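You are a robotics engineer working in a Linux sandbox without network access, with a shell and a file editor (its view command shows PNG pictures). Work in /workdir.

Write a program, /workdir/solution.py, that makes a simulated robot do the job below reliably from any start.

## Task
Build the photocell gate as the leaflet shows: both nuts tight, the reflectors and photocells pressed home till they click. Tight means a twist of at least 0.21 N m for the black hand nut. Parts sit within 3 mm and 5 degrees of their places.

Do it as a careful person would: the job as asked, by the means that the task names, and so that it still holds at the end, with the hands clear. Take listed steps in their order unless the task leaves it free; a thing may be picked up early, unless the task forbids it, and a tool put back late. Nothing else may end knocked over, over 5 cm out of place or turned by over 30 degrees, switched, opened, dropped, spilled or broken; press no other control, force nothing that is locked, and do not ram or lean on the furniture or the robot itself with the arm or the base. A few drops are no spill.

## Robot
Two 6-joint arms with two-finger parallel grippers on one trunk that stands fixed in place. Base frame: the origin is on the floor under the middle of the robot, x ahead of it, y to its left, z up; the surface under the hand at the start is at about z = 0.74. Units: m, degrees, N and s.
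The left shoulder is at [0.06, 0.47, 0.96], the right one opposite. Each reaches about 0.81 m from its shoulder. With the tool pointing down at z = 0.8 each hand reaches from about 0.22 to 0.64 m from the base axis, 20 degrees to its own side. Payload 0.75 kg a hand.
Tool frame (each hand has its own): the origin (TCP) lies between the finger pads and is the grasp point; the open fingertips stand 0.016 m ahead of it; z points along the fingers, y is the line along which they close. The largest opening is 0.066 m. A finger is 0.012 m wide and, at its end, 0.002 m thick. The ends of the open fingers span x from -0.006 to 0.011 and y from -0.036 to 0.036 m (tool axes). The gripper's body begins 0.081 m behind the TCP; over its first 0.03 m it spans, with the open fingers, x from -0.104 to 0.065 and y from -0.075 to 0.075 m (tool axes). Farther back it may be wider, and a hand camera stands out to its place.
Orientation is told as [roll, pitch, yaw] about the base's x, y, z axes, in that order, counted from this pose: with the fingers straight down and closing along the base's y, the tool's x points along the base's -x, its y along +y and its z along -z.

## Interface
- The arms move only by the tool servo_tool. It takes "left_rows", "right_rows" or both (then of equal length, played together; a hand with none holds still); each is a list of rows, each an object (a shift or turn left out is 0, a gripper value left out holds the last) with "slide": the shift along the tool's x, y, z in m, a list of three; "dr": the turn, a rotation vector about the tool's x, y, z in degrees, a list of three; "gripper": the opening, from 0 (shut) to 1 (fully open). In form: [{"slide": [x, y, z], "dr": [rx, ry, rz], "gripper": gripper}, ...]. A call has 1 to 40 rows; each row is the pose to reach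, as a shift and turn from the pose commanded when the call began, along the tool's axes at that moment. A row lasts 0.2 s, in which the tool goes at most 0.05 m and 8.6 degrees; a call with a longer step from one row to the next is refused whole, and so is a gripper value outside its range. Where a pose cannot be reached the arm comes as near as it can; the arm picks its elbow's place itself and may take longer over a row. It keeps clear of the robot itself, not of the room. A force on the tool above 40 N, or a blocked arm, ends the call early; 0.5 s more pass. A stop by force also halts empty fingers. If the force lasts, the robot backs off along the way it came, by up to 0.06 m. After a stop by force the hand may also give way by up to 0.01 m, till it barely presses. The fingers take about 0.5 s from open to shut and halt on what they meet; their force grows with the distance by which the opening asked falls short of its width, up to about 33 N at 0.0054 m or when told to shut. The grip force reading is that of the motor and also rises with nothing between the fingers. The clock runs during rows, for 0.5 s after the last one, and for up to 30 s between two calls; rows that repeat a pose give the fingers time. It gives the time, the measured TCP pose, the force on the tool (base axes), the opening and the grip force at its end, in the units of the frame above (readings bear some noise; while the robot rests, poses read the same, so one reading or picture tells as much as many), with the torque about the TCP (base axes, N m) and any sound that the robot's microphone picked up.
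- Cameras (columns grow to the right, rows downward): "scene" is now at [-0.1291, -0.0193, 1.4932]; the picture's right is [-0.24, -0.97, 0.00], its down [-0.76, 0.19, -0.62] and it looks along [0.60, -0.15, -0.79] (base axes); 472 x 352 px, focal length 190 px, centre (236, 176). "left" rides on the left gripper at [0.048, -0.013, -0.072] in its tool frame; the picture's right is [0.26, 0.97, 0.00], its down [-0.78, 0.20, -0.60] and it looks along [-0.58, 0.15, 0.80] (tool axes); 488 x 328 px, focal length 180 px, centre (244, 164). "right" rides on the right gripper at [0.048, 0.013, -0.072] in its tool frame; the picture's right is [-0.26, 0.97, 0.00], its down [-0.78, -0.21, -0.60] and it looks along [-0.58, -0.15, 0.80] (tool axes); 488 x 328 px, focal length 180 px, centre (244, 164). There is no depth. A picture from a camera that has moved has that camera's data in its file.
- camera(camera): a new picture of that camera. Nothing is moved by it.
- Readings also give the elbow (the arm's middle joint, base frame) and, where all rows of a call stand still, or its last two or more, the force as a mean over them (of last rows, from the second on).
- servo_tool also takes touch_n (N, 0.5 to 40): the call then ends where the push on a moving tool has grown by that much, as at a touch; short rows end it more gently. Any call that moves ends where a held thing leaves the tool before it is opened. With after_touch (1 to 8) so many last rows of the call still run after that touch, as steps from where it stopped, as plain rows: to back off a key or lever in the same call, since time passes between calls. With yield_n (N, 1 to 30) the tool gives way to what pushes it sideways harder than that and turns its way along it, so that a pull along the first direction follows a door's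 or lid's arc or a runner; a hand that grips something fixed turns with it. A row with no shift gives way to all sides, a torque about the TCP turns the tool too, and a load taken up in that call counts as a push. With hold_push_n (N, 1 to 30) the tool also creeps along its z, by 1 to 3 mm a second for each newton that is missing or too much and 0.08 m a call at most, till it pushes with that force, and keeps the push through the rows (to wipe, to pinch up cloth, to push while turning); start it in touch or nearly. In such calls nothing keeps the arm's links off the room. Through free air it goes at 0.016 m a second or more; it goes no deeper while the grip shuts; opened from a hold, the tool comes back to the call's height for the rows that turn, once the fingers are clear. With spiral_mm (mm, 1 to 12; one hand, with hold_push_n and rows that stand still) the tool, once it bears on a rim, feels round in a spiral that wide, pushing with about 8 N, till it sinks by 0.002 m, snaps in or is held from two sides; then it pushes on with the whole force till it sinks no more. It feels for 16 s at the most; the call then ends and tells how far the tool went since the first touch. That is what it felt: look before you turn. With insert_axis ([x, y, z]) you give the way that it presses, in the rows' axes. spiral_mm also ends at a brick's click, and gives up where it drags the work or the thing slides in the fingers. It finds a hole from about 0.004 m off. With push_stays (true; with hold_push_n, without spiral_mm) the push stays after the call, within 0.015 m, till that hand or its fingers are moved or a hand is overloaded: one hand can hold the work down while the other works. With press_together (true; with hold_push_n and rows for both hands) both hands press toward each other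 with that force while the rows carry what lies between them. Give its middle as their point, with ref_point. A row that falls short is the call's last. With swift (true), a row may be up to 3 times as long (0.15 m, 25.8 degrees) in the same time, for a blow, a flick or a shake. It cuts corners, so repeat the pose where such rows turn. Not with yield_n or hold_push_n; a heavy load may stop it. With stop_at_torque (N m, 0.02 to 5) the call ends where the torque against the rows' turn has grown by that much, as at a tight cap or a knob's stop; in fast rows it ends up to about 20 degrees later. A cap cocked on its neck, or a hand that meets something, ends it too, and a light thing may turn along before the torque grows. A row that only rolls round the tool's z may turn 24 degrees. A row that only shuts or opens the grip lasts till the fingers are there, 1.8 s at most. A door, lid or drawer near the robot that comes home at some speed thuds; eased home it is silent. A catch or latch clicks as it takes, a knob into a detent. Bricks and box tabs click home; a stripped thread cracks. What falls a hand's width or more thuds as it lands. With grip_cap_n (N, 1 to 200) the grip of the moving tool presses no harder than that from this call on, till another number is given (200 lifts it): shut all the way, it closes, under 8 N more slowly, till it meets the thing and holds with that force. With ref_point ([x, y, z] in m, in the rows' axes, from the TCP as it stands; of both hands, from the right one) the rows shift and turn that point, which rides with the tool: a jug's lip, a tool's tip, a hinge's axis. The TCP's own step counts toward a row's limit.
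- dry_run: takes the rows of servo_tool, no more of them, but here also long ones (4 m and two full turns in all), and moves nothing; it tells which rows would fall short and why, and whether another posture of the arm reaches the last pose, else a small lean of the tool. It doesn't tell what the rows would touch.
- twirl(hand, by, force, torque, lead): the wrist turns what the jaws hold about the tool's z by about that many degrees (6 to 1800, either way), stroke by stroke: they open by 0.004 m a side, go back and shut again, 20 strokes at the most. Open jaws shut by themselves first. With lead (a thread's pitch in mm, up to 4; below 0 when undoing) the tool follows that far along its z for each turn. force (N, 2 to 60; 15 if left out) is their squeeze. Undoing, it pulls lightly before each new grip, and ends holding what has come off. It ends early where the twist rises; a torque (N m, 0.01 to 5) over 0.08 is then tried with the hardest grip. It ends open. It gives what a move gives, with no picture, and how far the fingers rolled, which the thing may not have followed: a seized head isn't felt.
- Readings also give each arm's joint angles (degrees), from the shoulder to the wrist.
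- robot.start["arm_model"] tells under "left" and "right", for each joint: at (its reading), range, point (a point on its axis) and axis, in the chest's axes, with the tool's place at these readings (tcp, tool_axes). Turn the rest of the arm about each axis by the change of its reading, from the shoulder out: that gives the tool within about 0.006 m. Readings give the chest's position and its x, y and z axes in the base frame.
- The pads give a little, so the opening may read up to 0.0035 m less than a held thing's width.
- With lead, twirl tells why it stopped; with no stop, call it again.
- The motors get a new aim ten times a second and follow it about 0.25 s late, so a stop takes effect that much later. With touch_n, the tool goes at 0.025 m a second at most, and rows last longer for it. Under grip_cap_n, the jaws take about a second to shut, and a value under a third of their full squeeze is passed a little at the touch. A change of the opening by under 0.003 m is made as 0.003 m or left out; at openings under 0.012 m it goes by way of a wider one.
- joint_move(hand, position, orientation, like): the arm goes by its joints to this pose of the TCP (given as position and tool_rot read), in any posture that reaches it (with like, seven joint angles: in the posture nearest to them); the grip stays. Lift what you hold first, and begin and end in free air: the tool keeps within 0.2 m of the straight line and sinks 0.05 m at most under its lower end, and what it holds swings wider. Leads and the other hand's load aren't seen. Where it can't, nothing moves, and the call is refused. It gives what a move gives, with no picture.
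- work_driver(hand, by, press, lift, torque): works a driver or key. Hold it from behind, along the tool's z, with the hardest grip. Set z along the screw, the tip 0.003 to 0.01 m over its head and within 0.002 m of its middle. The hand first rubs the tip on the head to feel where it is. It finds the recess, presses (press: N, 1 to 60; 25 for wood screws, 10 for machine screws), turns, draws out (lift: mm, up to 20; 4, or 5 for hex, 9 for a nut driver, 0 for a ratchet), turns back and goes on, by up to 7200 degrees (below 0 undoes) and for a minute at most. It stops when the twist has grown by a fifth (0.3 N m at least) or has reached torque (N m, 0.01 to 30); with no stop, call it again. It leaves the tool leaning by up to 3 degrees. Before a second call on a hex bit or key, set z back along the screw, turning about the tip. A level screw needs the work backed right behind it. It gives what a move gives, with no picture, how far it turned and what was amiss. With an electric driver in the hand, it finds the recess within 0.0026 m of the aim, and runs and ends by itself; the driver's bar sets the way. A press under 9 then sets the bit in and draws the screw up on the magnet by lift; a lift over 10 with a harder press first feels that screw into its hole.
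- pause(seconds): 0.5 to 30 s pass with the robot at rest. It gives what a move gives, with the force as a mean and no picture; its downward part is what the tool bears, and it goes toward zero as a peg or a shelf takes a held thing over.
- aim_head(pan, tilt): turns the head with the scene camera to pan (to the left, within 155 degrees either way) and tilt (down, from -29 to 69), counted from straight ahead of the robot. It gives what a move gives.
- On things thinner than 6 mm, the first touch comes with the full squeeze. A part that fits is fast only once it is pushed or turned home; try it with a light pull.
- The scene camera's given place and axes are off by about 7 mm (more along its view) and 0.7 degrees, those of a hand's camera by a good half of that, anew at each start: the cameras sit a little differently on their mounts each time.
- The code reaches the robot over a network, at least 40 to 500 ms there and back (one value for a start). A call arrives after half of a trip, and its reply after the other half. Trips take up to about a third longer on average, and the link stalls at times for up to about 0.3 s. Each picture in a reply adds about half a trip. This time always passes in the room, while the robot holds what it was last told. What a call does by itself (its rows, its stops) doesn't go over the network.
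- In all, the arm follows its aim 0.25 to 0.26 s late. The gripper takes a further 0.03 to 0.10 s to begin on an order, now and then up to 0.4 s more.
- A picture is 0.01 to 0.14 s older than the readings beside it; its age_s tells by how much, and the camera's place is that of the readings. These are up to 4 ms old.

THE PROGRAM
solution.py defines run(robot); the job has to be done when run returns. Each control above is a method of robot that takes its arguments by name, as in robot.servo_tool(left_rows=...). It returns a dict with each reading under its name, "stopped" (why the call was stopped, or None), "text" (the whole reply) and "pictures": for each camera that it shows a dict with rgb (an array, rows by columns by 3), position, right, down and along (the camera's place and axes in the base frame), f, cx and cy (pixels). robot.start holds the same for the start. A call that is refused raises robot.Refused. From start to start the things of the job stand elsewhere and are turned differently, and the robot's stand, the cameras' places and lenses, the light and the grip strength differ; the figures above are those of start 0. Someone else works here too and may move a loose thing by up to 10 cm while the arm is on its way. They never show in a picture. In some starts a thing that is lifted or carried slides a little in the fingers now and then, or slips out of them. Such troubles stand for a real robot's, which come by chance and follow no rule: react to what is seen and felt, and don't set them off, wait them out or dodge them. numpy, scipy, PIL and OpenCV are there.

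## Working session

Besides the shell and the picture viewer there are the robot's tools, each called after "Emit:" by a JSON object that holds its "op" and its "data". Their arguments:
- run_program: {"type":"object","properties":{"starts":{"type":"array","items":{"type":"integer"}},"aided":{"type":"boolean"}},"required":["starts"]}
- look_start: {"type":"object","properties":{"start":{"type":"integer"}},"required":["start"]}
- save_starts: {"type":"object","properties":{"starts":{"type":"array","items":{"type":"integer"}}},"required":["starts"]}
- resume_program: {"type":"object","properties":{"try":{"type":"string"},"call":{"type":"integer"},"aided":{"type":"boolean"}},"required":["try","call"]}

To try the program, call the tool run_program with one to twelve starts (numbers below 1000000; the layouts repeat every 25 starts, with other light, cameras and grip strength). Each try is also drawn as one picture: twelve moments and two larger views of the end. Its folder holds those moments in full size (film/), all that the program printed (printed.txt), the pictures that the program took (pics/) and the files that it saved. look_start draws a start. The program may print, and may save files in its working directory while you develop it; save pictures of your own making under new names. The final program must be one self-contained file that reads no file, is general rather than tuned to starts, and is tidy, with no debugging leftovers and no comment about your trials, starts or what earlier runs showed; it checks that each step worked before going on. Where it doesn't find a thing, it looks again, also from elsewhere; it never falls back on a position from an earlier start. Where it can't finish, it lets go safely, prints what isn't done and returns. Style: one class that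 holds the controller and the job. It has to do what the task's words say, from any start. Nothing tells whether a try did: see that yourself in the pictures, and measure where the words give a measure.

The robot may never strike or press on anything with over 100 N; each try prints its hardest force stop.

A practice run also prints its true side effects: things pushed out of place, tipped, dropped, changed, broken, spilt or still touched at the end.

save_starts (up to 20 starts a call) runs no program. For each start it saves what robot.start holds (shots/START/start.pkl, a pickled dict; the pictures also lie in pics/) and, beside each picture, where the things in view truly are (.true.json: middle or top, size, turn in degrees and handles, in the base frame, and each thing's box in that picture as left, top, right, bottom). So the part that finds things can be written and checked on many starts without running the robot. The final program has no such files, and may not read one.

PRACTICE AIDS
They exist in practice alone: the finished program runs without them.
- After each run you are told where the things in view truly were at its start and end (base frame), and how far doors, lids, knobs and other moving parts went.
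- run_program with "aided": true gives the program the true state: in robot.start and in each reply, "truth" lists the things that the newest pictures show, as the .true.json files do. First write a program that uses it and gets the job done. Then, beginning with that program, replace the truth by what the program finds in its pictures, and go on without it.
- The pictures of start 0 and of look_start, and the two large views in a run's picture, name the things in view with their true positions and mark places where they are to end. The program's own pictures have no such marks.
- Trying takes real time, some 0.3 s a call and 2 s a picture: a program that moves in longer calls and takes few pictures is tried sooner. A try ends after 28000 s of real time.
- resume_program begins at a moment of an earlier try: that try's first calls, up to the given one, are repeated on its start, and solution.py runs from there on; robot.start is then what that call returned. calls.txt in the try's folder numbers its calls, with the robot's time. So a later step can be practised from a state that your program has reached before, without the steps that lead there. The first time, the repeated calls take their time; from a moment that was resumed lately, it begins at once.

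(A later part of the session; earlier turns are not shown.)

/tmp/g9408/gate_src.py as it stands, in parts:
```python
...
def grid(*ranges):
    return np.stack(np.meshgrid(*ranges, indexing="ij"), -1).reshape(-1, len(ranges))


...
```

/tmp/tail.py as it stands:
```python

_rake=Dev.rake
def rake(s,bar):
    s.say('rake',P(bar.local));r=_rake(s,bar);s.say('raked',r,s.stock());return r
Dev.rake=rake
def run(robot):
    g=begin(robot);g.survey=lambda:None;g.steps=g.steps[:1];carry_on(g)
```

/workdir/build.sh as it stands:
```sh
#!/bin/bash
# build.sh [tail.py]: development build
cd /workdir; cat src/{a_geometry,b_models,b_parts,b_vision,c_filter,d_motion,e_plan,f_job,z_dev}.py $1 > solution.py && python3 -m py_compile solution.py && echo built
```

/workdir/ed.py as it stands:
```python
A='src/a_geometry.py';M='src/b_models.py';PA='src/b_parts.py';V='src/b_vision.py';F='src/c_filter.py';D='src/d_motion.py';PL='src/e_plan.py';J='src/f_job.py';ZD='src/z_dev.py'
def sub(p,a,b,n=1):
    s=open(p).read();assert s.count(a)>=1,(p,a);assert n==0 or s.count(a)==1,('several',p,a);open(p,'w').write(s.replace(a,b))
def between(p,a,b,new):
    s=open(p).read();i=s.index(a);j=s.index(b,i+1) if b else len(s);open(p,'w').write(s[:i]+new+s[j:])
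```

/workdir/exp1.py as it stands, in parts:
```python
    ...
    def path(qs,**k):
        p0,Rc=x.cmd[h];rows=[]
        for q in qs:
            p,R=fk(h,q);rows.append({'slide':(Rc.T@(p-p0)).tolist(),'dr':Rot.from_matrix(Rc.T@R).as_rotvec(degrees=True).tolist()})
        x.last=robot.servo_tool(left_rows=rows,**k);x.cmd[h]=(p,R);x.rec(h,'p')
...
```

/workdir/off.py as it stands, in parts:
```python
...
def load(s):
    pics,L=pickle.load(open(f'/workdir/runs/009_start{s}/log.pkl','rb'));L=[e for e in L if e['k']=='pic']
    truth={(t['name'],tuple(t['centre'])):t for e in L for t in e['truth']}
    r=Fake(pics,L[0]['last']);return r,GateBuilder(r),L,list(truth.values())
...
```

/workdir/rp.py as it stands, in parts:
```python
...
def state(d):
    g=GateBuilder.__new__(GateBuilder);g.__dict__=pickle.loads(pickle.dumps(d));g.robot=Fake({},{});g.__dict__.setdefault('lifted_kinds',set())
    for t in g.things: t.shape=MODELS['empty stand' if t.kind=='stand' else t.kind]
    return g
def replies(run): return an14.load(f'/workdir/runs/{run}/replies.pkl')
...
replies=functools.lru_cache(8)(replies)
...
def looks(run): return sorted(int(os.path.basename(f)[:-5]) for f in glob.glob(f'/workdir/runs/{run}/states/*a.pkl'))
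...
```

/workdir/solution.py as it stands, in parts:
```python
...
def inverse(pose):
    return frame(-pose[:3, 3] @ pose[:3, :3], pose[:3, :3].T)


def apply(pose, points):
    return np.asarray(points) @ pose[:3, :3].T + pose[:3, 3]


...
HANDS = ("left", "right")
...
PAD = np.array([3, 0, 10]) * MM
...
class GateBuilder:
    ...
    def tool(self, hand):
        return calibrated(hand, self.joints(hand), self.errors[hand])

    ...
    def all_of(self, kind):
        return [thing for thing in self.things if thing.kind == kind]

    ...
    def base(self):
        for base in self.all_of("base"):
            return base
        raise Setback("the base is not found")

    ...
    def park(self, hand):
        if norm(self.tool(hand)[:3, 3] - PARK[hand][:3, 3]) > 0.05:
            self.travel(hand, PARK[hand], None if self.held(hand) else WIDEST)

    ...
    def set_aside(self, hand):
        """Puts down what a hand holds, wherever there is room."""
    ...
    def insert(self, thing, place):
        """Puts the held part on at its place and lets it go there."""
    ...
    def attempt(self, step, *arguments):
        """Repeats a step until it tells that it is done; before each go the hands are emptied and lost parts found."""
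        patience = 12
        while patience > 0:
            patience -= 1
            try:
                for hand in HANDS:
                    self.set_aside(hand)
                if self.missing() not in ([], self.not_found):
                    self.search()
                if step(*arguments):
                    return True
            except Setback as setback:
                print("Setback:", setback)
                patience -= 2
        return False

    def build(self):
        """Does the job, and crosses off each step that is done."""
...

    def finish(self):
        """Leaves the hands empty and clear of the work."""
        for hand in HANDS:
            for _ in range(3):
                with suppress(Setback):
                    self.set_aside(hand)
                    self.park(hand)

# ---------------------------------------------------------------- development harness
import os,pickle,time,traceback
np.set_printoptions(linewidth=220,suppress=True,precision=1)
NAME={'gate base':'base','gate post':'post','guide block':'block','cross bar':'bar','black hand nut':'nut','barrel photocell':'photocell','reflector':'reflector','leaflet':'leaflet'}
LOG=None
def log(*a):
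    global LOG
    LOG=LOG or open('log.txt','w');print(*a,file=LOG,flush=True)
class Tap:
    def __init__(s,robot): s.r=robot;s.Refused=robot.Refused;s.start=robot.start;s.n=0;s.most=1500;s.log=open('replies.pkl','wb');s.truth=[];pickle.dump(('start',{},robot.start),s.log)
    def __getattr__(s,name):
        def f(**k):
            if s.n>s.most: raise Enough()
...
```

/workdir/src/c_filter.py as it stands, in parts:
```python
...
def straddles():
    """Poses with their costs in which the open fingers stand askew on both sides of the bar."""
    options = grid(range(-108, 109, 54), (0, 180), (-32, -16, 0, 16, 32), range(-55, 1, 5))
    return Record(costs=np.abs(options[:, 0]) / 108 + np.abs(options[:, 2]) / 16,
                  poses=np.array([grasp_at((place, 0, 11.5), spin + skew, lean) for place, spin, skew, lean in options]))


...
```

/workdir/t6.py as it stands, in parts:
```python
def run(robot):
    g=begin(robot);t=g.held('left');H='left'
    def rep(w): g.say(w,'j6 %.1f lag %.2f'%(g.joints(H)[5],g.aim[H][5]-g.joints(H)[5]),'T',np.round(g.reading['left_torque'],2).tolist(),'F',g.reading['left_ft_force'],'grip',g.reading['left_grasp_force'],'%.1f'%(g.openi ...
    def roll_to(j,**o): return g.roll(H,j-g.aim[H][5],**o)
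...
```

Emit:
{"op": "resume_program", "data": {"try": "027_start66", "call": 320, "aided": true}}

```text
start 66: the program ran to its end; ended at 910 s after 87 calls; force stops 0; side effects: none; picture: runs/028_start66/film.png
truly, at the start (base frame, m): gate base middle [0.451, -0.018, 0.759], turned -96.0 degrees; gate post middle [0.56, 0.296, 0.816], turned -90.0 degrees; guide block middle [0.367, 0.264, 0.755], turned 71.0 degrees; gate post middle [0.56, 0.244, 0.816], turned -90.0 degrees; guide block middle [0.45, 0.356, 0.755], turned 116.0 degrees; cross bar middle [0.618, 0.037, 0.747], turned -86.0 degrees; black hand nut middle [0.554, -0.392, 0.748], turned -92.0 degrees; black hand nut middle [0.292, -0.253, 0.748], turned 66.0 degrees; barrel photocell middle [0.496, -0.297, 0.783], turned -39.0 degrees; reflector middle [0.321, 0.031, 0.747], turned -71.0 degrees; barrel photocell middle [0.661, -0.276, 0.783], turned 118.0 degrees; reflector middle [0.495, -0.205, 0.747], turned 1.0 degrees; barrel photocell middle [0.282, -0.124, 0.783], turned 26.0 degrees; reflector middle [0.389, -0.267, 0.747], turned 53.0 degrees
truly, at the end (base frame, m): gate base middle [0.362, 0.317, 0.759], turned -78.0 degrees; gate post middle [0.34, 0.423, 0.825], turned -78.0 degrees; guide block middle [0.34, 0.423, 0.793], turned 102.0 degrees; gate post middle [0.385, 0.212, 0.825], turned -78.0 degrees; guide block middle [0.384, 0.212, 0.793], turned 102.0 degrees; cross bar middle [0.361, 0.318, 0.875], turned -78.0 degrees; black hand nut middle [0.554, -0.392, 0.748], turned -92.0 degrees; black hand nut middle [0.292, -0.253, 0.748], turned 66.0 degrees; barrel photocell middle [0.496, -0.297, 0.783], turned -39.0 degrees; reflector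 middle [0.373, 0.267, 0.761], turned -44.0 degrees; barrel photocell middle [0.661, -0.276, 0.783], turned 118.0 degrees; reflector middle [0.351, 0.368, 0.761], turned 58.0 degrees; barrel photocell middle [0.282, -0.124, 0.783], turned 26.0 degrees; reflector middle [0.362, 0.317, 0.761], turned 110.0 degrees
restored /workdir/runs/027_start66/ck_bar0_320.pkl
Setback: the bar slipped out of the fingers
LEFT [] 407 calls cpu 12
```

```bash
cd /workdir; cut -c1-230 runs/028_start66/log.txt | grep -v "settle" | head -50
```

```text
[321 714s] checkpoint bar0_321
[321 714s] tow bar (618,-46,740 y93 t0) 15.7 None
[321 714s] rake (618,-46,740 y93 t0)
[330 737s] search ['bar']
[333 750s] searched [] bas(346,320,741 y102 t0)t3 nut(278,-251,740 y0 t0)t2 nut(540,-391,740 y-0 t0)t3 pho(482,-295,740 y2 t0)t3 pho(647,-275,740 y1 t0)t3 pho(268,-123,740 y-0 t0)t2 bar(612,-49,740 y96 t0)t1
[333 750s] raked True bas(346,320,741 y102 t0)t3 nut(278,-251,740 y0 t0)t2 nut(540,-391,740 y-0 t0)t3 pho(482,-295,740 y2 t0)t3 pho(647,-275,740 y1 t0)t3 pho(268,-123,740 y-0 t0)t2 bar(612,-49,740 y96 t0)t1
[333 750s] tow bar (612,-49,740 y96 t0) 14.0 ('left', '(543,61,740 y113 t0)', [])
[353 794s] pick left bar (544,60,740 y114 t0) lean 20
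[361 809s]   holds 31.6 in hand off [-0.5 -0.3 -2.9 -0.2 -1.  -0.1] 0.86 0.94
  [362] servo_tool: stopped in row 7 (left hand): the held thing left the tool; the commanded pose is now the measured one
SETBACK the bar slipped out of the fingers
[363 815s] search ['bar']
[366 820s] searched [] bas(346,320,741 y102 t0)t3 nut(278,-251,740 y0 t0)t2 nut(540,-391,740 y-0 t0)t3 pho(482,-295,740 y2 t0)t3 pho(647,-275,740 y1 t0)t3 pho(268,-123,740 y-0 t0)t2 bar(535,74,740 y115 t0)t1
[367 822s] checkpoint bar0_367
[367 822s] pick left bar (535,74,740 y115 t0) lean 20
[377 840s]   holds 31.6 in hand off [-0.1 -0.3 -1.5 -0.  -0.7 -0.1] 0.84 0.94
[383 859s]   lined up [0. 0.] bar est [ -0.5   0.6 168.6] z-axis [0. 0.] yaw 0.2 fit 0.90 0.94 0.51 TRUE [  0.   0. 168.] tilt 1 yaw 0
[386 868s]     bear 12 w 2 moved [-1.6  0.5 -0.5] foot [  0.1  -0.8 156.5] [0.0, 0.4, 9.9]
[388 874s]     bear 12 w 4 moved [-1.   0.9 -0.8] foot [  0.4  -0.3 156.1] [2.7, 0.0, 8.4]
[389 876s]   feel_in False sunk 0.0
[394 884s]   lined up [0. 0.] bar est [ -0.3   0.4 166.1] z-axis [ 0.2 -0.2] yaw 0.0 fit 0.87 0.95 0.51 TRUE [  0.   0. 170.] tilt 1 yaw -1
[399 892s]   feel_in True sunk 17.6
[401 896s]     bear 12 w 0 moved [-0.2  0.3 -0.1] foot [  1.5  -0.3 127.9] [5.4, -2.3, 9.7]
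[402 898s]     bear 0 w 0 moved [-0.2  0.   0.2] foot [  1.6  -0.1 128.1] [1.5, -0.5, -3.6]
[402 898s]   press_home True sunk 28.1
[406 904s]   accept? bar est [  0.4   0.  134.8] z-axis [-0.  -0.4] yaw -0.4 fit 0.94 0.97 0.56 TRUE [  1.2   0.8 135. ] tilt 0 yaw 0
[406 904s] DONE bar 0
[407 909s] LEFT []
```

```bash
cd /workdir; cat > /tmp/a.py <<'E'
import sys,time;sys.path.insert(0,'/workdir')
from rp import *
from solution import *
np.set_printoptions(precision=1,suppress=True)
R=replies('028_start66');L=[n for n in looks('028_start66')];print(L[:5],len(R))
g=state(pickle.load(open(f'runs/028_start66/states/{L[0]}a.pkl','rb')));bar=g.all_of('bar')[0]
for k,(c,a,r) in enumerate(R[:13]):
    if c=='servo_tool':
        g.reading={**g.reading,**r};T=inverse(bar.local)@g.tool('left')
        print(k,c,apply(T,PAD)*1e3,[apply(T,[.004,s*.033,.016])*1e3 for s in (1,-1)],r['left_ft_force'],r['stopped'])
E
python3 /tmp/a.py
```

```text
[323, 333, 336, 338, 353] 88
2 servo_tool [108.    1.   49.5] [array([123.3, -28.3,  43.9]), array([88.3, 27.6, 44. ])] [4.2, -2.0, 2.9] None
4 servo_tool [109.7   2.7  18.3] [array([125. , -26.6,  12.5]), array([90.1, 29.4, 13.1])] [-17.8, 11.2, 3.4] None
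5 servo_tool [109.1  -0.2  17.9] [array([124.3, -29.6,  12.5]), array([89.4, 26.4, 12.3])] [18.8, -11.8, -5.8] None
6 servo_tool [109.7   2.4  22.1] [array([125. , -26.9,  16.3]), array([90. , 29.1, 16.8])] [15.1, -8.9, -7.2] None
7 servo_tool [107.5  -0.1  28.4] [array([122.8, -29.4,  22.9]), array([87.7, 26.5, 23. ])] [-10.7, 6.4, -1.1] None
8 servo_tool [108.7  -0.1   9.3] [array([124.1, -29.4,   3.8]), array([88.9, 26.5,  3.8])] [-11.6, 7.0, 4.2] None
9 servo_tool [111.8  55.8   9. ] [array([127.2,  26.5,   3.5]), array([91.9, 82.2,  3.5])] [14.2, -8.9, -3.7] None
10 servo_tool [110.3  61.2  47.7] [array([125.7,  32. ,  42.1]), array([90.5, 87.8, 42.3])] [11.8, -7.1, -5.6] None
11 servo_tool [511.7 295.  283. ] [array([544.7, 294.2, 276.9]), array([478.7, 297.7, 277. ])] [5.6, -1.4, 1.8] None
12 servo_tool [511.9 295.5 282.7] [array([544.9, 294.7, 276.6]), array([479. , 298.2, 276.7])] [3.8, -0.7, 1.5] None
```

```bash
cd /workdir; python3 - <<'E'
from ed import *
sub(F,"grid(range(-108, 109, 54), (0, 180), (-32, -16, 0, 16, 32), range(-55, 1, 5))","grid(range(-96, 97, 48), (0, 180), (-34, -17, 0, 17, 34), range(-60, 1, 5))")
sub(F,"np.abs(options[:, 0]) / 108 + np.abs(options[:, 2]) / 16","np.abs(options[:, 0]) / 96 + np.abs(options[:, 2]) / 17")
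E
./build.sh /tmp/tail.py
```

```text
built
```

Emit:
{"op": "resume_program", "data": {"try": "027_start66", "call": 320, "aided": true}}

```text
start 66: the program ran to its end; ended at 862 s after 65 calls; force stops 0; side effects: none; picture: runs/029_start66/film.png
truly, at the start (base frame, m): gate base middle [0.451, -0.018, 0.759], turned -96.0 degrees; gate post middle [0.56, 0.296, 0.816], turned -90.0 degrees; guide block middle [0.367, 0.264, 0.755], turned 71.0 degrees; gate post middle [0.56, 0.244, 0.816], turned -90.0 degrees; guide block middle [0.45, 0.356, 0.755], turned 116.0 degrees; cross bar middle [0.618, 0.037, 0.747], turned -86.0 degrees; black hand nut middle [0.554, -0.392, 0.748], turned -92.0 degrees; black hand nut middle [0.292, -0.253, 0.748], turned 66.0 degrees; barrel photocell middle [0.496, -0.297, 0.783], turned -39.0 degrees; reflector middle [0.321, 0.031, 0.747], turned -71.0 degrees; barrel photocell middle [0.661, -0.276, 0.783], turned 118.0 degrees; reflector middle [0.495, -0.205, 0.747], turned 1.0 degrees; barrel photocell middle [0.282, -0.124, 0.783], turned 26.0 degrees; reflector middle [0.389, -0.267, 0.747], turned 53.0 degrees
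truly, at the end (base frame, m): gate base middle [0.362, 0.317, 0.759], turned -78.0 degrees; gate post middle [0.34, 0.423, 0.825], turned -78.0 degrees; guide block middle [0.34, 0.423, 0.793], turned 102.0 degrees; gate post middle [0.385, 0.212, 0.825], turned -78.0 degrees; guide block middle [0.385, 0.211, 0.793], turned 102.0 degrees; cross bar middle [0.362, 0.317, 0.875], turned -78.0 degrees; black hand nut middle [0.554, -0.392, 0.748], turned -92.0 degrees; black hand nut middle [0.292, -0.253, 0.748], turned 66.0 degrees; barrel photocell middle [0.496, -0.297, 0.783], turned -39.0 degrees; reflector middle [0.373, 0.267, 0.761], turned -44.0 degrees; barrel photocell middle [0.661, -0.276, 0.783], turned 118.0 degrees; reflector middle [0.351, 0.368, 0.761], turned 58.0 degrees; barrel photocell middle [0.282, -0.124, 0.783], turned 26.0 degrees; reflector middle [0.362, 0.317, 0.761], turned 110.0 degrees
restored /workdir/runs/027_start66/ck_bar0_320.pkl
LEFT [] 385 calls cpu 8
```

```bash
cd /workdir; cut -c1-230 runs/029_start66/log.txt | grep -v "settle" | head -50; cat exp6.py
```

```text
[321 714s] checkpoint bar0_321
[321 714s] tow bar (618,-46,740 y93 t0) 15.7 None
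[321 714s] rake (618,-46,740 y93 t0)
[330 737s] search ['bar']
[333 750s] searched [] bas(346,320,741 y102 t0)t3 nut(278,-251,740 y0 t0)t2 nut(540,-391,740 y-0 t0)t3 pho(482,-295,740 y2 t0)t3 pho(647,-275,740 y1 t0)t3 pho(268,-123,740 y-0 t0)t2 bar(599,-51,740 y107 t0)t1
[333 750s] raked True bas(346,320,741 y102 t0)t3 nut(278,-251,740 y0 t0)t2 nut(540,-391,740 y-0 t0)t3 pho(482,-295,740 y2 t0)t3 pho(647,-275,740 y1 t0)t3 pho(268,-123,740 y-0 t0)t2 bar(599,-51,740 y107 t0)t1
[333 750s] tow bar (599,-51,740 y107 t0) 9.0 ('left', '(520,140,740 y112 t0)', [])
[358 804s] pick left bar (519,141,740 y112 t0) lean 0
[367 821s]   holds 31.6 in hand off [ 0.3 -0.2  0.6  0.2 -0.6 -0.3] 0.82 0.94
[373 838s]   lined up [0. 0.] bar est [ -0.4  -0.4 165.9] z-axis [ 0.4 -0.1] yaw 0.1 fit 0.86 0.96 0.50 TRUE [  1.2   0.8 167. ] tilt 0 yaw 0
[377 845s]   feel_in True sunk 17.9
[379 848s]     bear 12 w 0 moved [ 0.1  0.  -0.1] foot [ -0.   -0.7 127.4] [2.2, -1.5, 14.2]
[380 850s]     bear 0 w 0 moved [0.  0.2 0.2] foot [  0.1  -0.8 127.6] [-0.3, -0.3, -1.5]
[380 850s]   press_home True sunk 28.5
[384 856s]   accept? bar est [  0.2   0.  134.9] z-axis [-0.  -0.6] yaw -0.1 fit 0.96 0.97 0.64 TRUE [  0.   0. 135.] tilt 0 yaw 0
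[384 856s] DONE bar 0
[385 862s] LEFT []

def which(robot):
    import glob
    for f in glob.glob('/workdir/shots/*/start.pkl'):
        if norm(np.subtract(pickle.load(open(f,'rb'))['left_position'],robot.start['left_position']))<3e-4: return int(f.split('/')[-2])
def near(g,kind,point=(.35,.1)): return min([t for t in g.all_of(kind) if t.seat is None],key=lambda t:norm(g.middle(t)[:2]-point))
def force(g,t,rests):
    g.rests=rests
    try:
        for _ in range(3):
            try:
                if g.move(t): return
            except Setback as e:
                print('setup setback',e)
                for h in HANDS: g.set_aside(h)
        print('setup failed',t.kind)
    finally: del g.__dict__['rests']
def flip(g,t):
    m=g.middle(t);t.local=frame(m)@turn(X,180)@frame(-m)@t.local
    for _ in range(5):
        if t.local[2,2]>.9: break
        try: print('moved',g.move(t),P(t.local))
        except Setback as e: print('flip setback',e)
def show(g,point,note):
    for sw in (0,50): g.peek('left',point,sw);g.say('SHOW',note)
    for z in (.80,.78):
        g.travel('left',frame([point[0],point[1],z+.02])@turn(Z,heading(point-SHOULDER['left']))@DOWN,WIDEST);g.look('left');g.say('SHOW',note,[t for t in g.robot.truth if norm(np.array(t['centre'])[:2]-point[:2])<.04])
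def get(g,kind,t=None):
    others=[o for o in g.all_of(kind) if t is not None and norm(g.middle(o)[:2]-t[:2])>.12]
    for o in others: o.seat=999
    ok=g.attempt(lambda:g.fetch(kind,None));g.say('GOT',kind,ok);print('GOT',kind,ok,g.robot.n)
    for o in others: o.seat=None
def drop(g,t,where,tilt=np.eye(4)):
    get(g,t.kind,g.middle(t));t=g.held('left');pose=frame(where)@tilt@turn(Z,heading(g.pose(t)[:3,0]))
    g.travel('left',lifted(pose@inverse(t.local),.03));g.glide('left',pose@inverse(t.local));g.grip('left',WIDEST);g.forget(t);g.glide('left',lifted(g.tool('left'),.06))
def run(robot):
    n=which(robot);g=begin(robot);g.robot.most=600
    _slim=slim
    globals()['slim']=lambda g:(lambda r:(_slim(g),r and g.__dict__.update(rests=r))[0])(g.__dict__.pop('rests',None))
    try:
        g.survey();g.survey=lambda:None
        if n in (3,15):
            for k in ('reflector','nut'):
                t=near(g,k);flip(g,t);show(g,g.middle(t),k)
        if n==5:
            t=near(g,'block');force(g,t,lambda t,gr:[(0,ON_END),(0,inverse(ON_END))]);print(P(t.local));force(g,t,lambda t,gr:[(0,ON_SIDE),(0,inverse(ON_SIDE))]);print(P(t.local))
            m=g.middle(t);g.forget(t);g.search();get(g,'block',m)
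        if n==9:
            g.attempt(g.prepare)
            for _ in range(2):
                t=[t for t in g.all_of('post') if t.parent is not None][0];force(g,t,lambda t,gr:[x for x in GateBuilder.rests(t,gr) if x[0]==20]);print(P(t.local));g.forget(t);g.search()
            g.steps=STEPS[3:5];carry_on(g)
        if n==10:
            g.attempt(g.prepare);b=g.base.local
            for k,p in (('reflector',(13,6,24)),('nut',(-40,-30,22)),('block',(45,42,22)),('reflector',(-75,22,14))):
                w=apply(b,np.array(p)*MM);drop(g,max(g.all_of(k),key=lambda t:norm(g.middle(t)-g.middle(g.base))>.15),w);g.not_found=g.missing();show(g,w,k)
        if n==22: g.steps=STEPS[3:7];carry_on(g)
        if n==12:
            t=near(g,'nut',(.2,-.12));get(g,'nut',g.middle(t)+[-.1,0,0])
        if n in (13,16):
            g.attempt(g.prepare)
            for k in ('reflector','block','nut','post','photocell'):
                t=near(g,k);spots=g.free_spots(t,g.obstacles(t)+g.site());w=np.r_[spots[0,1:],TABLE+(.06 if n==13 else .11)]
                drop(g,t,w,turn(Y,15));g.search();g.say('after drop',[(x['name'],x['centre'],x['tilt']) for x in g.robot.truth if NAME[x['name']]==k]);get(g,k,w)
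                g.attempt(lambda:True)
        g.finish()
    except Enough: print('CUT OFF')
    except Exception: traceback.print_exc(file=__import__('sys').stdout)
```

```bash
cd /workdir; python3 - <<'E'
from ed import *
sub(J,'''            except Setback as setback:
                print("Setback:", setback)''','''            except (Setback, ValueError) as setback:
                print("Setback:", setback)''')
between(J,'''    def finish(self):''',None,'''    def finish(self):
        """Leaves the hands empty and clear of the work, and tells how far the job has got."""
        for hand in HANDS:
            for _ in range(3):
                with suppress(Setback):
                    self.set_aside(hand)
                    self.park(hand)
        for kind, place in self.steps:
            print(f"Not done: the {kind} at {place} mm from the middle of the base.")
        if not self.steps:
            print("The gate is built.")


def run(robot):
    builder = GateBuilder(robot)
    try:
        builder.build()
    finally:
        builder.finish()
''')
E
cat > final.sh <<'E'
#!/bin/bash
cd /workdir; cat src/{a_geometry,b_models,b_parts,b_vision,c_filter,d_motion,e_plan,f_job}.py > solution.py && python3 -m py_compile solution.py && echo built final; md5sum solution.py
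E
chmod +x final.sh; ./build.sh; cat rl.py | head -50; cut -c1-200 runs/027_start71/log.txt | head -3
```

```text
built
# re-run every logged look from its logged state with the present code
from rp import *
def errs(g,things):
    T=[t for t in g.truth if t['name'] in NAME];ds={}
    for t in things:
        c=[np.array(x['centre']) for x in T if NAME[x['name']]==t.kind]
        if c and t.kind not in FIXED: ds[id(t)]=min(c,key=lambda c:norm(c-g.middle(t)))-g.middle(t)
    good=[d for d in ds.values() if norm(d)<.04];off=np.median(good,0) if good else 0
    return {k:norm(d-off)*1e3 for k,d in ds.items()}
for run in sys.argv[1:]:
    print('==',run,flush=True);rej=0;tot=0;t0=time.time();L=looks(run)
    for n in L:
        g=at(run,n);old=list(g.things);e0=errs(g,old);hit=[]
        g.refit=lambda v,t,f=g.refit:(lambda r:(r and hit.append(t),r)[1])(f(v,t))
        g.look(g.cam);e=errs(g,g.things)
        for t in hit: print(' ',n,'refit',t.kind,'%.0f -> %.0f'%(e0.get(id(t),-1),e.get(id(t),-1)),t.fit and '%.2f'%t.fit.match)
        for t in g.things:
            if t.kind in FIXED: continue
            new=not any(t is o for o in old);er=e.get(id(t),999)
            if new and er>15: print(' ',n,'PHANTOM',t.kind,P(g.pose(t)),'%.0f'%er,t.fit and '%.2f %.2f'%(t.fit.match,t.fit.fill))
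            if t.fit and t.fit.size>15 and er<8:
                tot+=1
                if not g.fits(t.fit): rej+=1;print(' ',n,'rejected',t.kind,'%.0f'%er,'%.2f %.2f %.0f'%(t.fit.match,t.fit.fill,t.fit.size))
            if t.fit and t.fit.size>15 and 15<er<999 and g.fits(t.fit) and not new: print(' ',n,'wrong',t.kind,'%.0f'%er,'%.2f %.2f %.0f'%(t.fit.match,t.fit.fill,t.fit.size))
    print('  rejected',rej,'of',tot,'%.2fs a look'%((time.time()-t0)/len(L)),flush=True);replies.cache_clear()
[27 59s] survey [] bas(425,91,741 y169 t0)t3 pos(563,242,745 y90 t0)t3 pos(564,294,745 y90 t0)t3 bar(341,-243,740 y79 t0)t3 blo(397,375,740 y121 t0)t2 blo(405,279,740 y9 t0)t3 ref(426,-172,740 y0 t0)t
[27 59s] tow base (425,91,741 y169 t0) 10.7 ('left', '(368,236,741 y129 t0)', ['block'])
[27 59s] pick left block (405,279,740 y9 t0) lean 0
```

Emit:
{"op": "run_program", "data": {"starts": [72,73,76,77,79,81,82,83,87,89,90,93], "aided": true}}

```text
start 72: the program ran to its end; ended at 1674 s after 748 calls; force stops 0; side effects: none; picture: runs/030_start72/film.png
truly, at the start (base frame, m): gate base middle [0.484, 0.057, 0.759], turned -100.0 degrees; gate post middle [0.56, 0.296, 0.816], turned -90.0 degrees; guide block middle [0.634, 0.096, 0.755], turned -13.0 degrees; gate post middle [0.56, 0.244, 0.816], turned -90.0 degrees; guide block middle [0.403, 0.337, 0.755], turned -10.0 degrees; cross bar middle [0.58, 0.035, 0.747], turned -90.0 degrees; black hand nut middle [0.251, -0.162, 0.748], turned -176.0 degrees; black hand nut middle [0.67, -0.314, 0.748], turned -81.0 degrees; barrel photocell middle [0.324, -0.059, 0.783], turned 154.0 degrees; reflector middle [0.595, -0.381, 0.747], turned -55.0 degrees; barrel photocell middle [0.46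, -0.2, 0.783], turned 139.0 degrees; reflector middle [0.25, -0.012, 0.747], turned -150.0 degrees; barrel photocell middle [0.53, -0.258, 0.783], turned 68.0 degrees; reflector middle [0.395, -0.358, 0.747], turned -137.0 degrees
truly, at the end (base frame, m): gate base middle [0.351, 0.314, 0.759], turned -66.0 degrees; gate post middle [0.307, 0.412, 0.825], turned -68.0 degrees; guide block middle [0.306, 0.412, 0.793], turned 112.0 degrees; gate post middle [0.395, 0.215, 0.825], turned -68.0 degrees; guide block middle [0.395, 0.215, 0.793], turned 112.0 degrees; cross bar middle [0.35, 0.314, 0.875], turned -66.0 degrees; black hand nut middle [0.395, 0.215, 0.891], turned -153.0 degrees; black hand nut middle [0.306, 0.412, 0.891], turned -68.0 degrees; barrel photocell middle [0.371, 0.267, 0.885], turned -179.0 degrees; reflector middle [0.33, 0.361, 0.761], turned 29.0 degrees; barrel photocell middle [0.35, 0.314, 0.885], turned -166.0 degrees; reflector middle [0.372, 0.267, 0.761], turned 145.0 degrees; barrel photocell middle [0.328, 0.361, 0.885], turned 142.0 degrees; reflector middle [0.351, 0.314, 0.761], turned -51.0 degrees
The gate is built.
LEFT [] 748 calls cpu 64

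start 73: the program ran to its end; ended at 1714 s after 699 calls; force stops 0; side effects: none; picture: runs/030_start73/film.png
truly, at the start (base frame, m): gate base middle [0.383, 0.113, 0.759], turned 9.0 degrees; gate post middle [0.56, 0.296, 0.816], turned -90.0 degrees; guide block middle [0.591, 0.411, 0.755], turned -19.0 degrees; gate post middle [0.56, 0.244, 0.816], turned -90.0 degrees; guide block middle [0.266, 0.309, 0.755], turned -75.0 degrees; cross bar middle [0.576, 0.082, 0.747], turned -90.0 degrees; black hand nut middle [0.371, -0.094, 0.748], turned 167.0 degrees; black hand nut middle [0.667, -0.164, 0.748], turned -163.0 degrees; barrel photocell middle [0.631, 0.112, 0.783], turned -129.0 degrees; reflector middle [0.433, -0.352, 0.747], turned -37.0 degrees; barrel photocell middle [0.459, -0.262, 0.783], turned -110.0 degrees; reflector middle [0.476, -0.068, 0.747], turned 120.0 degrees; barrel photocell middle [0.527, -0.22, 0.783], turned -105.0 degrees; reflector middle [0.528, -0.158, 0.747], turned -48.0 degrees
truly, at the end (base frame, m): gate base middle [0.368, 0.267, 0.759], turned 61.0 degrees; gate post middle [0.315, 0.173, 0.825], turned -121.0 degrees; guide block middle [0.315, 0.173, 0.793], turned -121.0 degrees; gate post middle [0.419, 0.362, 0.825], turned -31.0 degrees; guide block middle [0.42, 0.362, 0.793], turned -121.0 degrees; cross bar middle [0.368, 0.267, 0.875], turned -119.0 degrees; black hand nut middle [0.419, 0.362, 0.891], turned 159.0 degrees; black hand nut middle [0.315, 0.173, 0.891], turned -125.0 degrees; barrel photocell middle [0.342, 0.222, 0.885], turned -146.0 degrees; reflector middle [0.342, 0.222, 0.761], turned 23.0 degrees; barrel photocell middle [0.393, 0.313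, 0.885], turned -47.0 degrees; reflector middle [0.393, 0.313, 0.761], turned 137.0 degrees; barrel photocell middle [0.368, 0.267, 0.885], turned -45.0 degrees; reflector middle [0.368, 0.267, 0.761], turned 75.0 degrees
Setback: the bar is not where it was
The gate is built.
LEFT [] 699 calls cpu 60

start 76: the program ran to its end; ended at 1813 s after 846 calls; force stops 0; side effects: none; picture: runs/030_start76/film.png
truly, at the start (base frame, m): gate base middle [0.422, 0.052, 0.759], turned 20.0 degrees; gate post middle [0.56, 0.296, 0.816], turned -90.0 degrees; guide block middle [0.349, 0.241, 0.755], turned 87.0 degrees; gate post middle [0.56, 0.244, 0.816], turned -90.0 degrees; guide block middle [0.637, 0.348, 0.755], turned -159.0 degrees; cross bar middle [0.621, 0.037, 0.747], turned -82.0 degrees; black hand nut middle [0.417, -0.077, 0.748], turned 77.0 degrees; black hand nut middle [0.632, -0.378, 0.748], turned -100.0 degrees; barrel photocell middle [0.279, -0.337, 0.783], turned -83.0 degrees; reflector middle [0.712, -0.31, 0.747], turned 20.0 degrees; barrel photocell middle [0.374, -0.136, 0.783], turned 121.0 degrees; reflector middle [0.256, -0.17, 0.747], turned 51.0 degrees; barrel photocell middle [0.661, -0.349, 0.753], turned 92.0 degrees; reflector middle [0.473, -0.307, 0.747], turned 8.0 degrees
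truly, at the end (base frame, m): gate base middle [0.354, 0.272, 0.759], turned 86.0 degrees; gate post middle [0.346, 0.164, 0.825], turned -97.0 degrees; guide block middle [0.346, 0.164, 0.793], turned 84.0 degrees; gate post middle [0.361, 0.379, 0.825], turned -6.0 degrees; guide block middle [0.361, 0.379, 0.793], turned -96.0 degrees; cross bar middle [0.354, 0.271, 0.875], turned -94.0 degrees; black hand nut middle [0.346, 0.164, 0.891], turned 10.0 degrees; black hand nut middle [0.361, 0.379, 0.891], turned -86.0 degrees; barrel photocell middle [0.354, 0.271, 0.885], turned -28.0 degrees; reflector middle [0.35, 0.22, 0.761], turned 76.0 degrees; barrel photocell middle [0.357, 0.323, 0.885], turned 160.0 degrees; reflector middle [0.358, 0.323, 0.761], turned 135.0 degrees; barrel photocell middle [0.35, 0.219, 0.885], turned -79.0 degrees; reflector middle [0.354, 0.272, 0.761], turned 79.0 degrees
Setback: the nut is not where it was
Setback: no photocell can be got hold of
Setback: the photocell is not where it was
Setback: the photocell is not where it was
The gate is built.
LEFT [] 846 calls cpu 78

start 77: the program ran to its end; ended at 1723 s after 884 calls; force stops 0; side effects: none; picture: runs/030_start77/film.png
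truly, at the start (base frame, m): gate base middle [0.47, 0.024, 0.759], turned -90.0 degrees; gate post middle [0.56, 0.296, 0.816], turned -90.0 degrees; guide block middle [0.338, 0.329, 0.755], turned 141.0 degrees; gate post middle [0.56, 0.244, 0.816], turned -90.0 degrees; guide block middle [0.514, 0.445, 0.755], turned 93.0 degrees; cross bar middle [0.598, 0.033, 0.747], turned 104.0 degrees; black hand nut middle [0.343, -0.049, 0.748], turned 156.0 degrees; black hand nut middle [0.681, -0.196, 0.748], turned 90.0 degrees; barrel photocell middle [0.377, 0.011, 0.783], turned -43.0 degrees; reflector middle [0.338, 0.101, 0.747], turned 18.0 degrees; barrel photocell middle [0.482, -0.27, 0.783], turned -94.0 degrees; reflector middle [0.511, -0.142, 0.747], turned -179.0 degrees; barrel photocell middle [0.365, -0.238, 0.783], turned 84.0 degrees; reflector middle [0.547, -0.212, 0.747], turned 118.0 degrees; leaflet middle [0.806, 0.054, 0.873], turned -96.0 degrees
truly, at the end (base frame, m): gate base middle [0.361, 0.336, 0.759], turned -73.0 degrees; gate post middle [0.329, 0.439, 0.825], turned -76.0 degrees; guide block middle [0.329, 0.439, 0.793], turned 104.0 degrees; guide block middle [0.393, 0.233, 0.793], turned 104.0 degrees; cross bar middle [0.361, 0.336, 0.875], turned 107.0 degrees; black hand nut middle [0.393, 0.233, 0.891], turned 153.0 degrees; black hand nut middle [0.329, 0.439, 0.891], turned -164.0 degrees; barrel photocell middle [0.376, 0.287, 0.885], turned -11.0 degrees; reflector middle [0.376, 0.287, 0.761], turned 50.0 degrees; barrel photocell middle [0.346, 0.386, 0.885], turned -15.0 degrees; reflector middle [0.361, 0.336, 0.761], turned -116.0 degrees; barrel photocell middle [0.361, 0.336, 0.885], turned 135.0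 degrees; reflector middle [0.346, 0.386, 0.761], turned -134.0 degrees
Setback: the base is not where it was
Setback: the base is not where it was
The gate is built.
LEFT [] 884 calls cpu 68

start 79: the program ran to its end; ended at 1531 s after 723 calls; force stops 0; side effects: none; picture: runs/030_start79/film.png
truly, at the start (base frame, m): gate base middle [0.37, 0.144, 0.759], turned 23.0 degrees; gate post middle [0.56, 0.296, 0.816], turned -90.0 degrees; guide block middle [0.4, 0.343, 0.755], turned 163.0 degrees; gate post middle [0.56, 0.244, 0.816], turned -90.0 degrees; guide block middle [0.652, 0.34, 0.755], turned -174.0 degrees; cross bar middle [0.597, 0.062, 0.747], turned 74.0 degrees; black hand nut middle [0.507, -0.3, 0.748], turned -89.0 degrees; black hand nut middle [0.399, -0.054, 0.748], turned 138.0 degrees; barrel photocell middle [0.643, -0.338, 0.783], turned 94.0 degrees; reflector middle [0.519, -0.359, 0.747], turned -162.0 degrees; barrel photocell middle [0.431, -0.233, 0.783], turned 164.0 degrees; reflector middle [0.488, -0.11, 0.747], turned -139.0 degrees; barrel photocell middle [0.506, -0.054, 0.783], turned 93.0 degrees; reflector middle [0.46, -0.179, 0.747], turned -76.0 degrees
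truly, at the end (base frame, m): gate base middle [0.385, 0.287, 0.759], turned 60.0 degrees; gate post middle [0.33, 0.194, 0.825], turned -122.0 degrees; guide block middle [0.33, 0.194, 0.793], turned -122.0 degrees; gate post middle [0.438, 0.381, 0.826], turned -32.0 degrees; guide block middle [0.438, 0.381, 0.793], turned -122.0 degrees; cross bar middle [0.384, 0.288, 0.875], turned -120.0 degrees; black hand nut middle [0.329, 0.194, 0.891], turned -120.0 degrees; black hand nut middle [0.437, 0.381, 0.891], turned -90.0 degrees; barrel photocell middle [0.358, 0.243, 0.886], turned 168.0 degrees; reflector middle [0.359, 0.242, 0.761], turned -90.0 degrees; barrel photocell middle [0.384, 0.288, 0.886], turned -136.0 degrees; reflector middle [0.411, 0.332, 0.761], turned -80.0 degrees; barrel photocell middle [0.41, 0.333, 0.886], turned 122.0 degrees; reflector middle [0.385, 0.287, 0.761], turned -16.0 degrees
The gate is built.
LEFT [] 723 calls cpu 65

start 81: the program ran to its end; ended at 1562 s after 750 calls; force stops 0; side effects: none; picture: runs/030_start81/film.png
truly, at the start (base frame, m): gate base middle [0.361, 0.054, 0.759], turned 110.0 degrees; gate post middle [0.56, 0.296, 0.816], turned -90.0 degrees; guide block middle [0.453, 0.293, 0.755], turned -152.0 degrees; gate post middle [0.56, 0.244, 0.816], turned -90.0 degrees; guide block middle [0.506, 0.152, 0.755], turned 107.0 degrees; cross bar middle [0.636, 0.03, 0.747], turned -92.0 degrees; black hand nut middle [0.48, -0.238, 0.748], turned -80.0 degrees; black hand nut middle [0.51, -0.06, 0.748], turned -141.0 degrees; barrel photocell middle [0.66, -0.344, 0.783], turned -30.0 degrees; reflector middle [0.717, -0.302, 0.747], turned -51.0 degrees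; barrel photocell middle [0.511, -0.122, 0.783], turned -97.0 degrees; reflector middle [0.536, 0.078, 0.747], turned 114.0 degrees; barrel photocell middle [0.49, -0.366, 0.783], turned -66.0 degrees; reflector middle [0.413, -0.279, 0.747], turned -24.0 degrees
truly, at the end (base frame, m): gate base middle [0.335, 0.27, 0.759], turned 98.0 degrees; gate post middle [0.32, 0.377, 0.825], turned -85.0 degrees; guide block middle [0.319, 0.377, 0.793], turned -84.0 degrees; gate post middle [0.35, 0.163, 0.825], turned -85.0 degrees; guide block middle [0.35, 0.163, 0.793], turned 96.0 degrees; cross bar middle [0.334, 0.269, 0.875], turned -82.0 degrees; black hand nut middle [0.32, 0.377, 0.891], turned -16.0 degrees; black hand nut middle [0.35, 0.163, 0.891], turned 168.0 degrees; barrel photocell middle [0.327, 0.321, 0.885], turned 54.0 degrees; reflector middle [0.328, 0.321, 0.761], turned 31.0 degrees; barrel photocell middle [0.342, 0.218, 0.885], turned -48.0 degrees; reflector middle [0.342, 0.218, 0.761], turned 120.0 degrees; barrel photocell middle [0.334, 0.269, 0.885], turned 4.0 degrees; reflector middle [0.335, 0.27, 0.761], turned 29.0 degrees
The gate is built.
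LEFT [] 750 calls cpu 64

start 82: the program ran to its end; ended at 1743 s after 739 calls; force stops 0; side effects: none; picture: runs/030_start82/film.png
truly, at the start (base frame, m): gate base middle [0.459, 0.075, 0.759], turned 80.0 degrees; gate post middle [0.56, 0.296, 0.816], turned -90.0 degrees; guide block middle [0.54, 0.377, 0.755], turned -99.0 degrees; gate post middle [0.56, 0.244, 0.816], turned -90.0 degrees; guide block middle [0.269, 0.205, 0.755], turned -109.0 degrees; cross bar middle [0.587, 0.082, 0.747], turned -88.0 degrees; black hand nut middle [0.431, -0.359, 0.748], turned 105.0 degrees; black hand nut middle [0.359, -0.198, 0.748], turned -45.0 degrees; barrel photocell middle [0.546, -0.164, 0.783], turned 9.0 degrees; reflector middle [0.42, -0.207, 0.747], turned 99.0 degrees; barrel photocell middle [0.623, -0.225, 0.783], turned -114.0 degrees; reflector middle [0.488, -0.265, 0.747], turned 99.0 degrees; barrel photocell middle [0.743, -0.183, 0.783], turned -166.0 degrees; reflector middle [0.289, -0.297, 0.747], turned 69.0 degrees; leaflet middle [0.749, 0.102, 0.873], turned -97.0 degrees
truly, at the end (base frame, m): gate base middle [0.358, 0.341, 0.759], turned 107.0 degrees; gate post middle [0.326, 0.444, 0.825], turned -76.0 degrees; guide block middle [0.326, 0.444, 0.793], turned -75.0 degrees; gate post middle [0.391, 0.238, 0.825], turned -75.0 degrees; guide block middle [0.39, 0.238, 0.793], turned -75.0 degrees; cross bar middle [0.358, 0.341, 0.875], turned -73.0 degrees; black hand nut middle [0.326, 0.444, 0.891], turned -164.0 degrees; black hand nut middle [0.391, 0.238, 0.891], turned -58.0 degrees; barrel photocell middle [0.373, 0.291, 0.885], turned 103.0 degrees; reflector middle [0.374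, 0.292, 0.761], turned 161.0 degrees; barrel photocell middle [0.358, 0.341, 0.885], turned -22.0 degrees; reflector middle [0.358, 0.341, 0.761], turned 160.0 degrees; barrel photocell middle [0.343, 0.39, 0.885], turned -117.0 degrees; reflector middle [0.343, 0.391, 0.761], turned 134.0 degrees
The gate is built.
LEFT [] 739 calls cpu 57

start 83: the program ran to its end; ended at 1633 s after 780 calls; force stops 0; side effects: none; picture: runs/030_start83/film.png
truly, at the start (base frame, m): gate base middle [0.49, 0.034, 0.759], turned -88.0 degrees; gate post middle [0.56, 0.296, 0.816], turned -90.0 degrees; guide block middle [0.48, 0.356, 0.755], turned 68.0 degrees; gate post middle [0.56, 0.244, 0.816], turned -90.0 degrees; guide block middle [0.664, 0.351, 0.755], turned 132.0 degrees; cross bar middle [0.586, 0.059, 0.747], turned -87.0 degrees; black hand nut middle [0.366, 0.086, 0.748], turned -26.0 degrees; black hand nut middle [0.615, -0.379, 0.748], turned 64.0 degrees; barrel photocell middle [0.382, -0.024, 0.783], turned 112.0 degrees; reflector middle [0.345, -0.207, 0.747], turned 169.0 degrees; barrel photocell middle [0.557, -0.253, 0.785], turned -104.0 degrees; reflector middle [0.322, -0.381, 0.747], turned -27.0 degrees; barrel photocell middle [0.258, -0.132, 0.783], turned 173.0 degrees; reflector middle [0.412, -0.222, 0.747], turned -129.0 degrees
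truly, at the end (base frame, m): gate base middle [0.349, 0.347, 0.759], turned -67.0 degrees; gate post middle [0.307, 0.446, 0.825], turned -70.0 degrees; guide block middle [0.391, 0.247, 0.793], turned 111.0 degrees; gate post middle [0.391, 0.247, 0.825], turned -69.0 degrees; guide block middle [0.307, 0.446, 0.793], turned 111.0 degrees; cross bar middle [0.349, 0.347, 0.875], turned -67.0 degrees; black hand nut middle [0.391, 0.247, 0.891], turned -53.0 degrees; black hand nut middle [0.307, 0.446, 0.891], turned 80.0 degrees; barrel photocell middle [0.369, 0.299, 0.885], turned -97.0 degrees; reflector middle [0.369, 0.299, 0.761], turned -139.0 degrees; barrel photocell middle [0.349, 0.347, 0.885], turned -46.0 degrees; reflector middle [0.349, 0.347, 0.761], turned 54.0 degrees; barrel photocell middle [0.329, 0.395, 0.885], turned -48.0 degrees; reflector middle [0.329, 0.395, 0.761], turned -79.0 degrees
Setback: the reflector is not where it was
Setback: the photocell is not where it was
The gate is built.
LEFT [] 780 calls cpu 66

start 87: the program ran to its end; ended at 1835 s after 863 calls; force stops 0; side effects: none; picture: runs/030_start87/film.png
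truly, at the start (base frame, m): gate base middle [0.392, 0.091, 0.759], turned -55.0 degrees; gate post middle [0.56, 0.296, 0.816], turned -90.0 degrees; guide block middle [0.629, 0.252, 0.755], turned 110.0 degrees; gate post middle [0.56, 0.244, 0.816], turned -90.0 degrees; guide block middle [0.562, 0.41, 0.755], turned 97.0 degrees; cross bar middle [0.58, 0.035, 0.747], turned -90.0 degrees; black hand nut middle [0.227, -0.122, 0.748], turned -126.0 degrees; black hand nut middle [0.311, -0.114, 0.748], turned -67.0 degrees; barrel photocell middle [0.459, -0.15, 0.783], turned -15.0 degrees; reflector middle [0.597, -0.389, 0.747], turned -111.0 degrees; barrel photocell middle [0.294, -0.311, 0.783], turned -2.0 degrees; reflector middle [0.397, -0.089, 0.747], turned 77.0 degrees; barrel photocell middle [0.642, -0.032, 0.783], turned -105.0 degrees; reflector middle [0.635, -0.17, 0.747], turned -133.0 degrees; leaflet middle [0.797, 0.115, 0.873], turned -86.0 degrees
truly, at the end (base frame, m): gate base middle [0.342, 0.323, 0.759], turned -76.0 degrees; gate post middle [0.315, 0.428, 0.825], turned -79.0 degrees; guide block middle [0.368, 0.218, 0.793], turned 102.0 degrees; gate post middle [0.368, 0.218, 0.825], turned -79.0 degrees; guide block middle [0.315, 0.427, 0.793], turned 103.0 degrees; cross bar middle [0.342, 0.322, 0.875], turned -76.0 degrees; black hand nut middle [0.315, 0.428, 0.891], turned -9.0 degrees; black hand nut middle [0.367, 0.218, 0.891], turned -101.0 degrees; barrel photocell middle [0.354, 0.272, 0.885], turned 31.0 degrees; reflector middle [0.329, 0.373, 0.761], turned -23.0 degrees; barrel photocell middle [0.329, 0.373, 0.885], turned 71.0 degrees; reflector middle [0.354, 0.272, 0.761], turned 120.0 degrees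; barrel photocell middle [0.342, 0.322, 0.885], turned -75.0 degrees; reflector middle [0.342, 0.323, 0.761], turned -59.0 degrees
The gate is built.
LEFT [] 863 calls cpu 75

start 89: the program ran to its end; ended at 1619 s after 747 calls; force stops 0; side effects: none; picture: runs/030_start89/film.png
truly, at the start (base frame, m): gate base middle [0.472, 0.033, 0.759], turned -91.0 degrees; gate post middle [0.56, 0.296, 0.816], turned -90.0 degrees; guide block middle [0.347, -0.008, 0.755], turned -157.0 degrees; gate post middle [0.56, 0.244, 0.816], turned -90.0 degrees; guide block middle [0.471, 0.419, 0.755], turned -72.0 degrees; cross bar middle [0.595, 0.053, 0.747], turned 77.0 degrees; black hand nut middle [0.388, -0.154, 0.748], turned -20.0 degrees; black hand nut middle [0.55, -0.387, 0.748], turned 50.0 degrees; barrel photocell middle [0.468, -0.152, 0.783], turned -145.0 degrees; reflector middle [0.62, -0.212, 0.747], turned -159.0 degrees; barrel photocell middle [0.374, -0.083, 0.783], turned 131.0 degrees; reflector middle [0.527, -0.143, 0.747], turned 62.0 degrees; barrel photocell middle [0.471, -0.353, 0.783], turned 157.0 degrees; reflector middle [0.679, -0.321, 0.747], turned -11.0 degrees
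truly, at the end (base frame, m): gate base middle [0.353, 0.348, 0.759], turned -71.0 degrees; gate post middle [0.318, 0.449, 0.825], turned -74.0 degrees; guide block middle [0.387, 0.245, 0.793], turned -73.0 degrees; gate post middle [0.387, 0.245, 0.825], turned -73.0 degrees; guide block middle [0.318, 0.449, 0.793], turned -73.0 degrees; cross bar middle [0.352, 0.348, 0.875], turned -71.0 degrees; black hand nut middle [0.387, 0.245, 0.891], turned -15.0 degrees; black hand nut middle [0.317, 0.449, 0.891], turned 128.0 degrees; barrel photocell middle [0.352, 0.348, 0.885], turned -99.0 degrees; reflector middle [0.353, 0.348, 0.761], turned -66.0 degrees; barrel photocell middle [0.369, 0.298, 0.885], turned 179.0 degrees; reflector middle [0.37, 0.298, 0.761], turned 170.0 degrees; barrel photocell middle [0.336, 0.397, 0.885], turned -113.0 degrees; reflector middle [0.336, 0.397, 0.761], turned 51.0 degrees
The gate is built.
LEFT [] 747 calls cpu 64

start 90: the program ran to its end; ended at 1883 s after 771 calls; force stops 0; side effects: none; picture: runs/030_start90/film.png
truly, at the start (base frame, m): gate base middle [0.331, 0.11, 0.759], turned 94.0 degrees; gate post middle [0.56, 0.296, 0.816], turned -90.0 degrees; guide block middle [0.425, 0.232, 0.755], turned 159.0 degrees; gate post middle [0.56, 0.244, 0.816], turned -90.0 degrees; guide block middle [0.485, 0.268, 0.755], turned -177.0 degrees; cross bar middle [0.527, 0.071, 0.747], turned 95.0 degrees; black hand nut middle [0.489, -0.098, 0.748], turned 78.0 degrees; black hand nut middle [0.48, -0.383, 0.748], turned -103.0 degrees; barrel photocell middle [0.51, -0.243, 0.783], turned -117.0 degrees; reflector middle [0.445, -0.04, 0.747], turned 143.0 degrees; barrel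 photocell middle [0.492, -0.317, 0.783], turned 66.0 degrees; reflector middle [0.605, -0.013, 0.747], turned -96.0 degrees; barrel photocell middle [0.449, -0.171, 0.783], turned 32.0 degrees; reflector middle [0.674, -0.369, 0.747], turned -38.0 degrees
truly, at the end (base frame, m): gate base middle [0.326, 0.251, 0.759], turned 91.0 degrees; gate post middle [0.323, 0.36, 0.825], turned -91.0 degrees; guide block middle [0.324, 0.359, 0.793], turned -90.0 degrees; gate post middle [0.327, 0.143, 0.825], turned -91.0 degrees; guide block middle [0.328, 0.144, 0.793], turned -91.0 degrees; cross bar middle [0.325, 0.251, 0.875], turned 91.0 degrees; black hand nut middle [0.327, 0.143, 0.891], turned 46.0 degrees; black hand nut middle [0.323, 0.36, 0.891], turned -129.0 degrees; barrel photocell middle [0.325, 0.251, 0.885], turned -64.0 degrees; reflector middle [0.327, 0.199, 0.761], turned 173.0 degrees; barrel photocell middle [0.324, 0.303, 0.885], turned 136.0 degrees; reflector middle [0.326, 0.251, 0.761], turned -63.0 degrees; barrel photocell middle [0.326, 0.199, 0.885], turned 62.0 degrees; reflector middle [0.325, 0.303, 0.761], turned 22.0 degrees
Setback: the base slipped out of the fingers
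Setback: the block slipped out of the fingers
The gate is built.
LEFT [] 771 calls cpu 65

start 93: the program ran to its end; ended at 1755 s after 886 calls; force stops 0; side effects: none; picture: runs/030_start93/film.png
truly, at the start (base frame, m): gate base middle [0.374, 0.063, 0.759], turned -152.0 degrees; gate post middle [0.56, 0.296, 0.816], turned -90.0 degrees; guide block middle [0.411, 0.313, 0.755], turned 39.0 degrees; gate post middle [0.56, 0.244, 0.816], turned -90.0 degrees; guide block middle [0.474, -0.144, 0.755], turned 116.0 degrees; cross bar middle [0.58, 0.035, 0.747], turned -90.0 degrees; black hand nut middle [0.478, -0.074, 0.748], turned 164.0 degrees; black hand nut middle [0.411, -0.233, 0.748], turned -129.0 degrees; barrel photocell middle [0.48, -0.246, 0.783], turned -90.0 degrees; reflector middle [0.643, -0.059, 0.747], turned 87.0 degrees; barrel photocell middle [0.679, -0.185, 0.783], turned -23.0 degrees; reflector middle [0.493, -0.393, 0.747], turned 66.0 degrees; barrel photocell middle [0.539, -0.206, 0.783], turned -5.0 degrees; reflector middle [0.484, -0.3, 0.747], turned -108.0 degrees
truly, at the end (base frame, m): gate base middle [0.363, 0.28, 0.759], turned -102.0 degrees; gate post middle [0.34, 0.175, 0.826], turned -104.0 degrees; guide block middle [0.384, 0.386, 0.793], turned 76.0 degrees; gate post middle [0.383, 0.386, 0.826], turned -14.0 degrees; guide block middle [0.341, 0.175, 0.793], turned -103.0 degrees; cross bar middle [0.361, 0.28, 0.875], turned -101.0 degrees; black hand nut middle [0.383, 0.386, 0.891], turned -156.0 degrees; black hand nut middle [0.339, 0.175, 0.891], turned -143.0 degrees; barrel photocell middle [0.372, 0.331, 0.886], turned -27.0 degrees; reflector middle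 [0.363, 0.28, 0.761], turned 135.0 degrees; barrel photocell middle [0.351, 0.23, 0.886], turned 46.0 degrees; reflector middle [0.352, 0.229, 0.761], turned 113.0 degrees; barrel photocell middle [0.361, 0.28, 0.886], turned 51.0 degrees; reflector middle [0.373, 0.331, 0.761], turned -93.0 degrees
The gate is built.
LEFT [] 886 calls cpu 64
```

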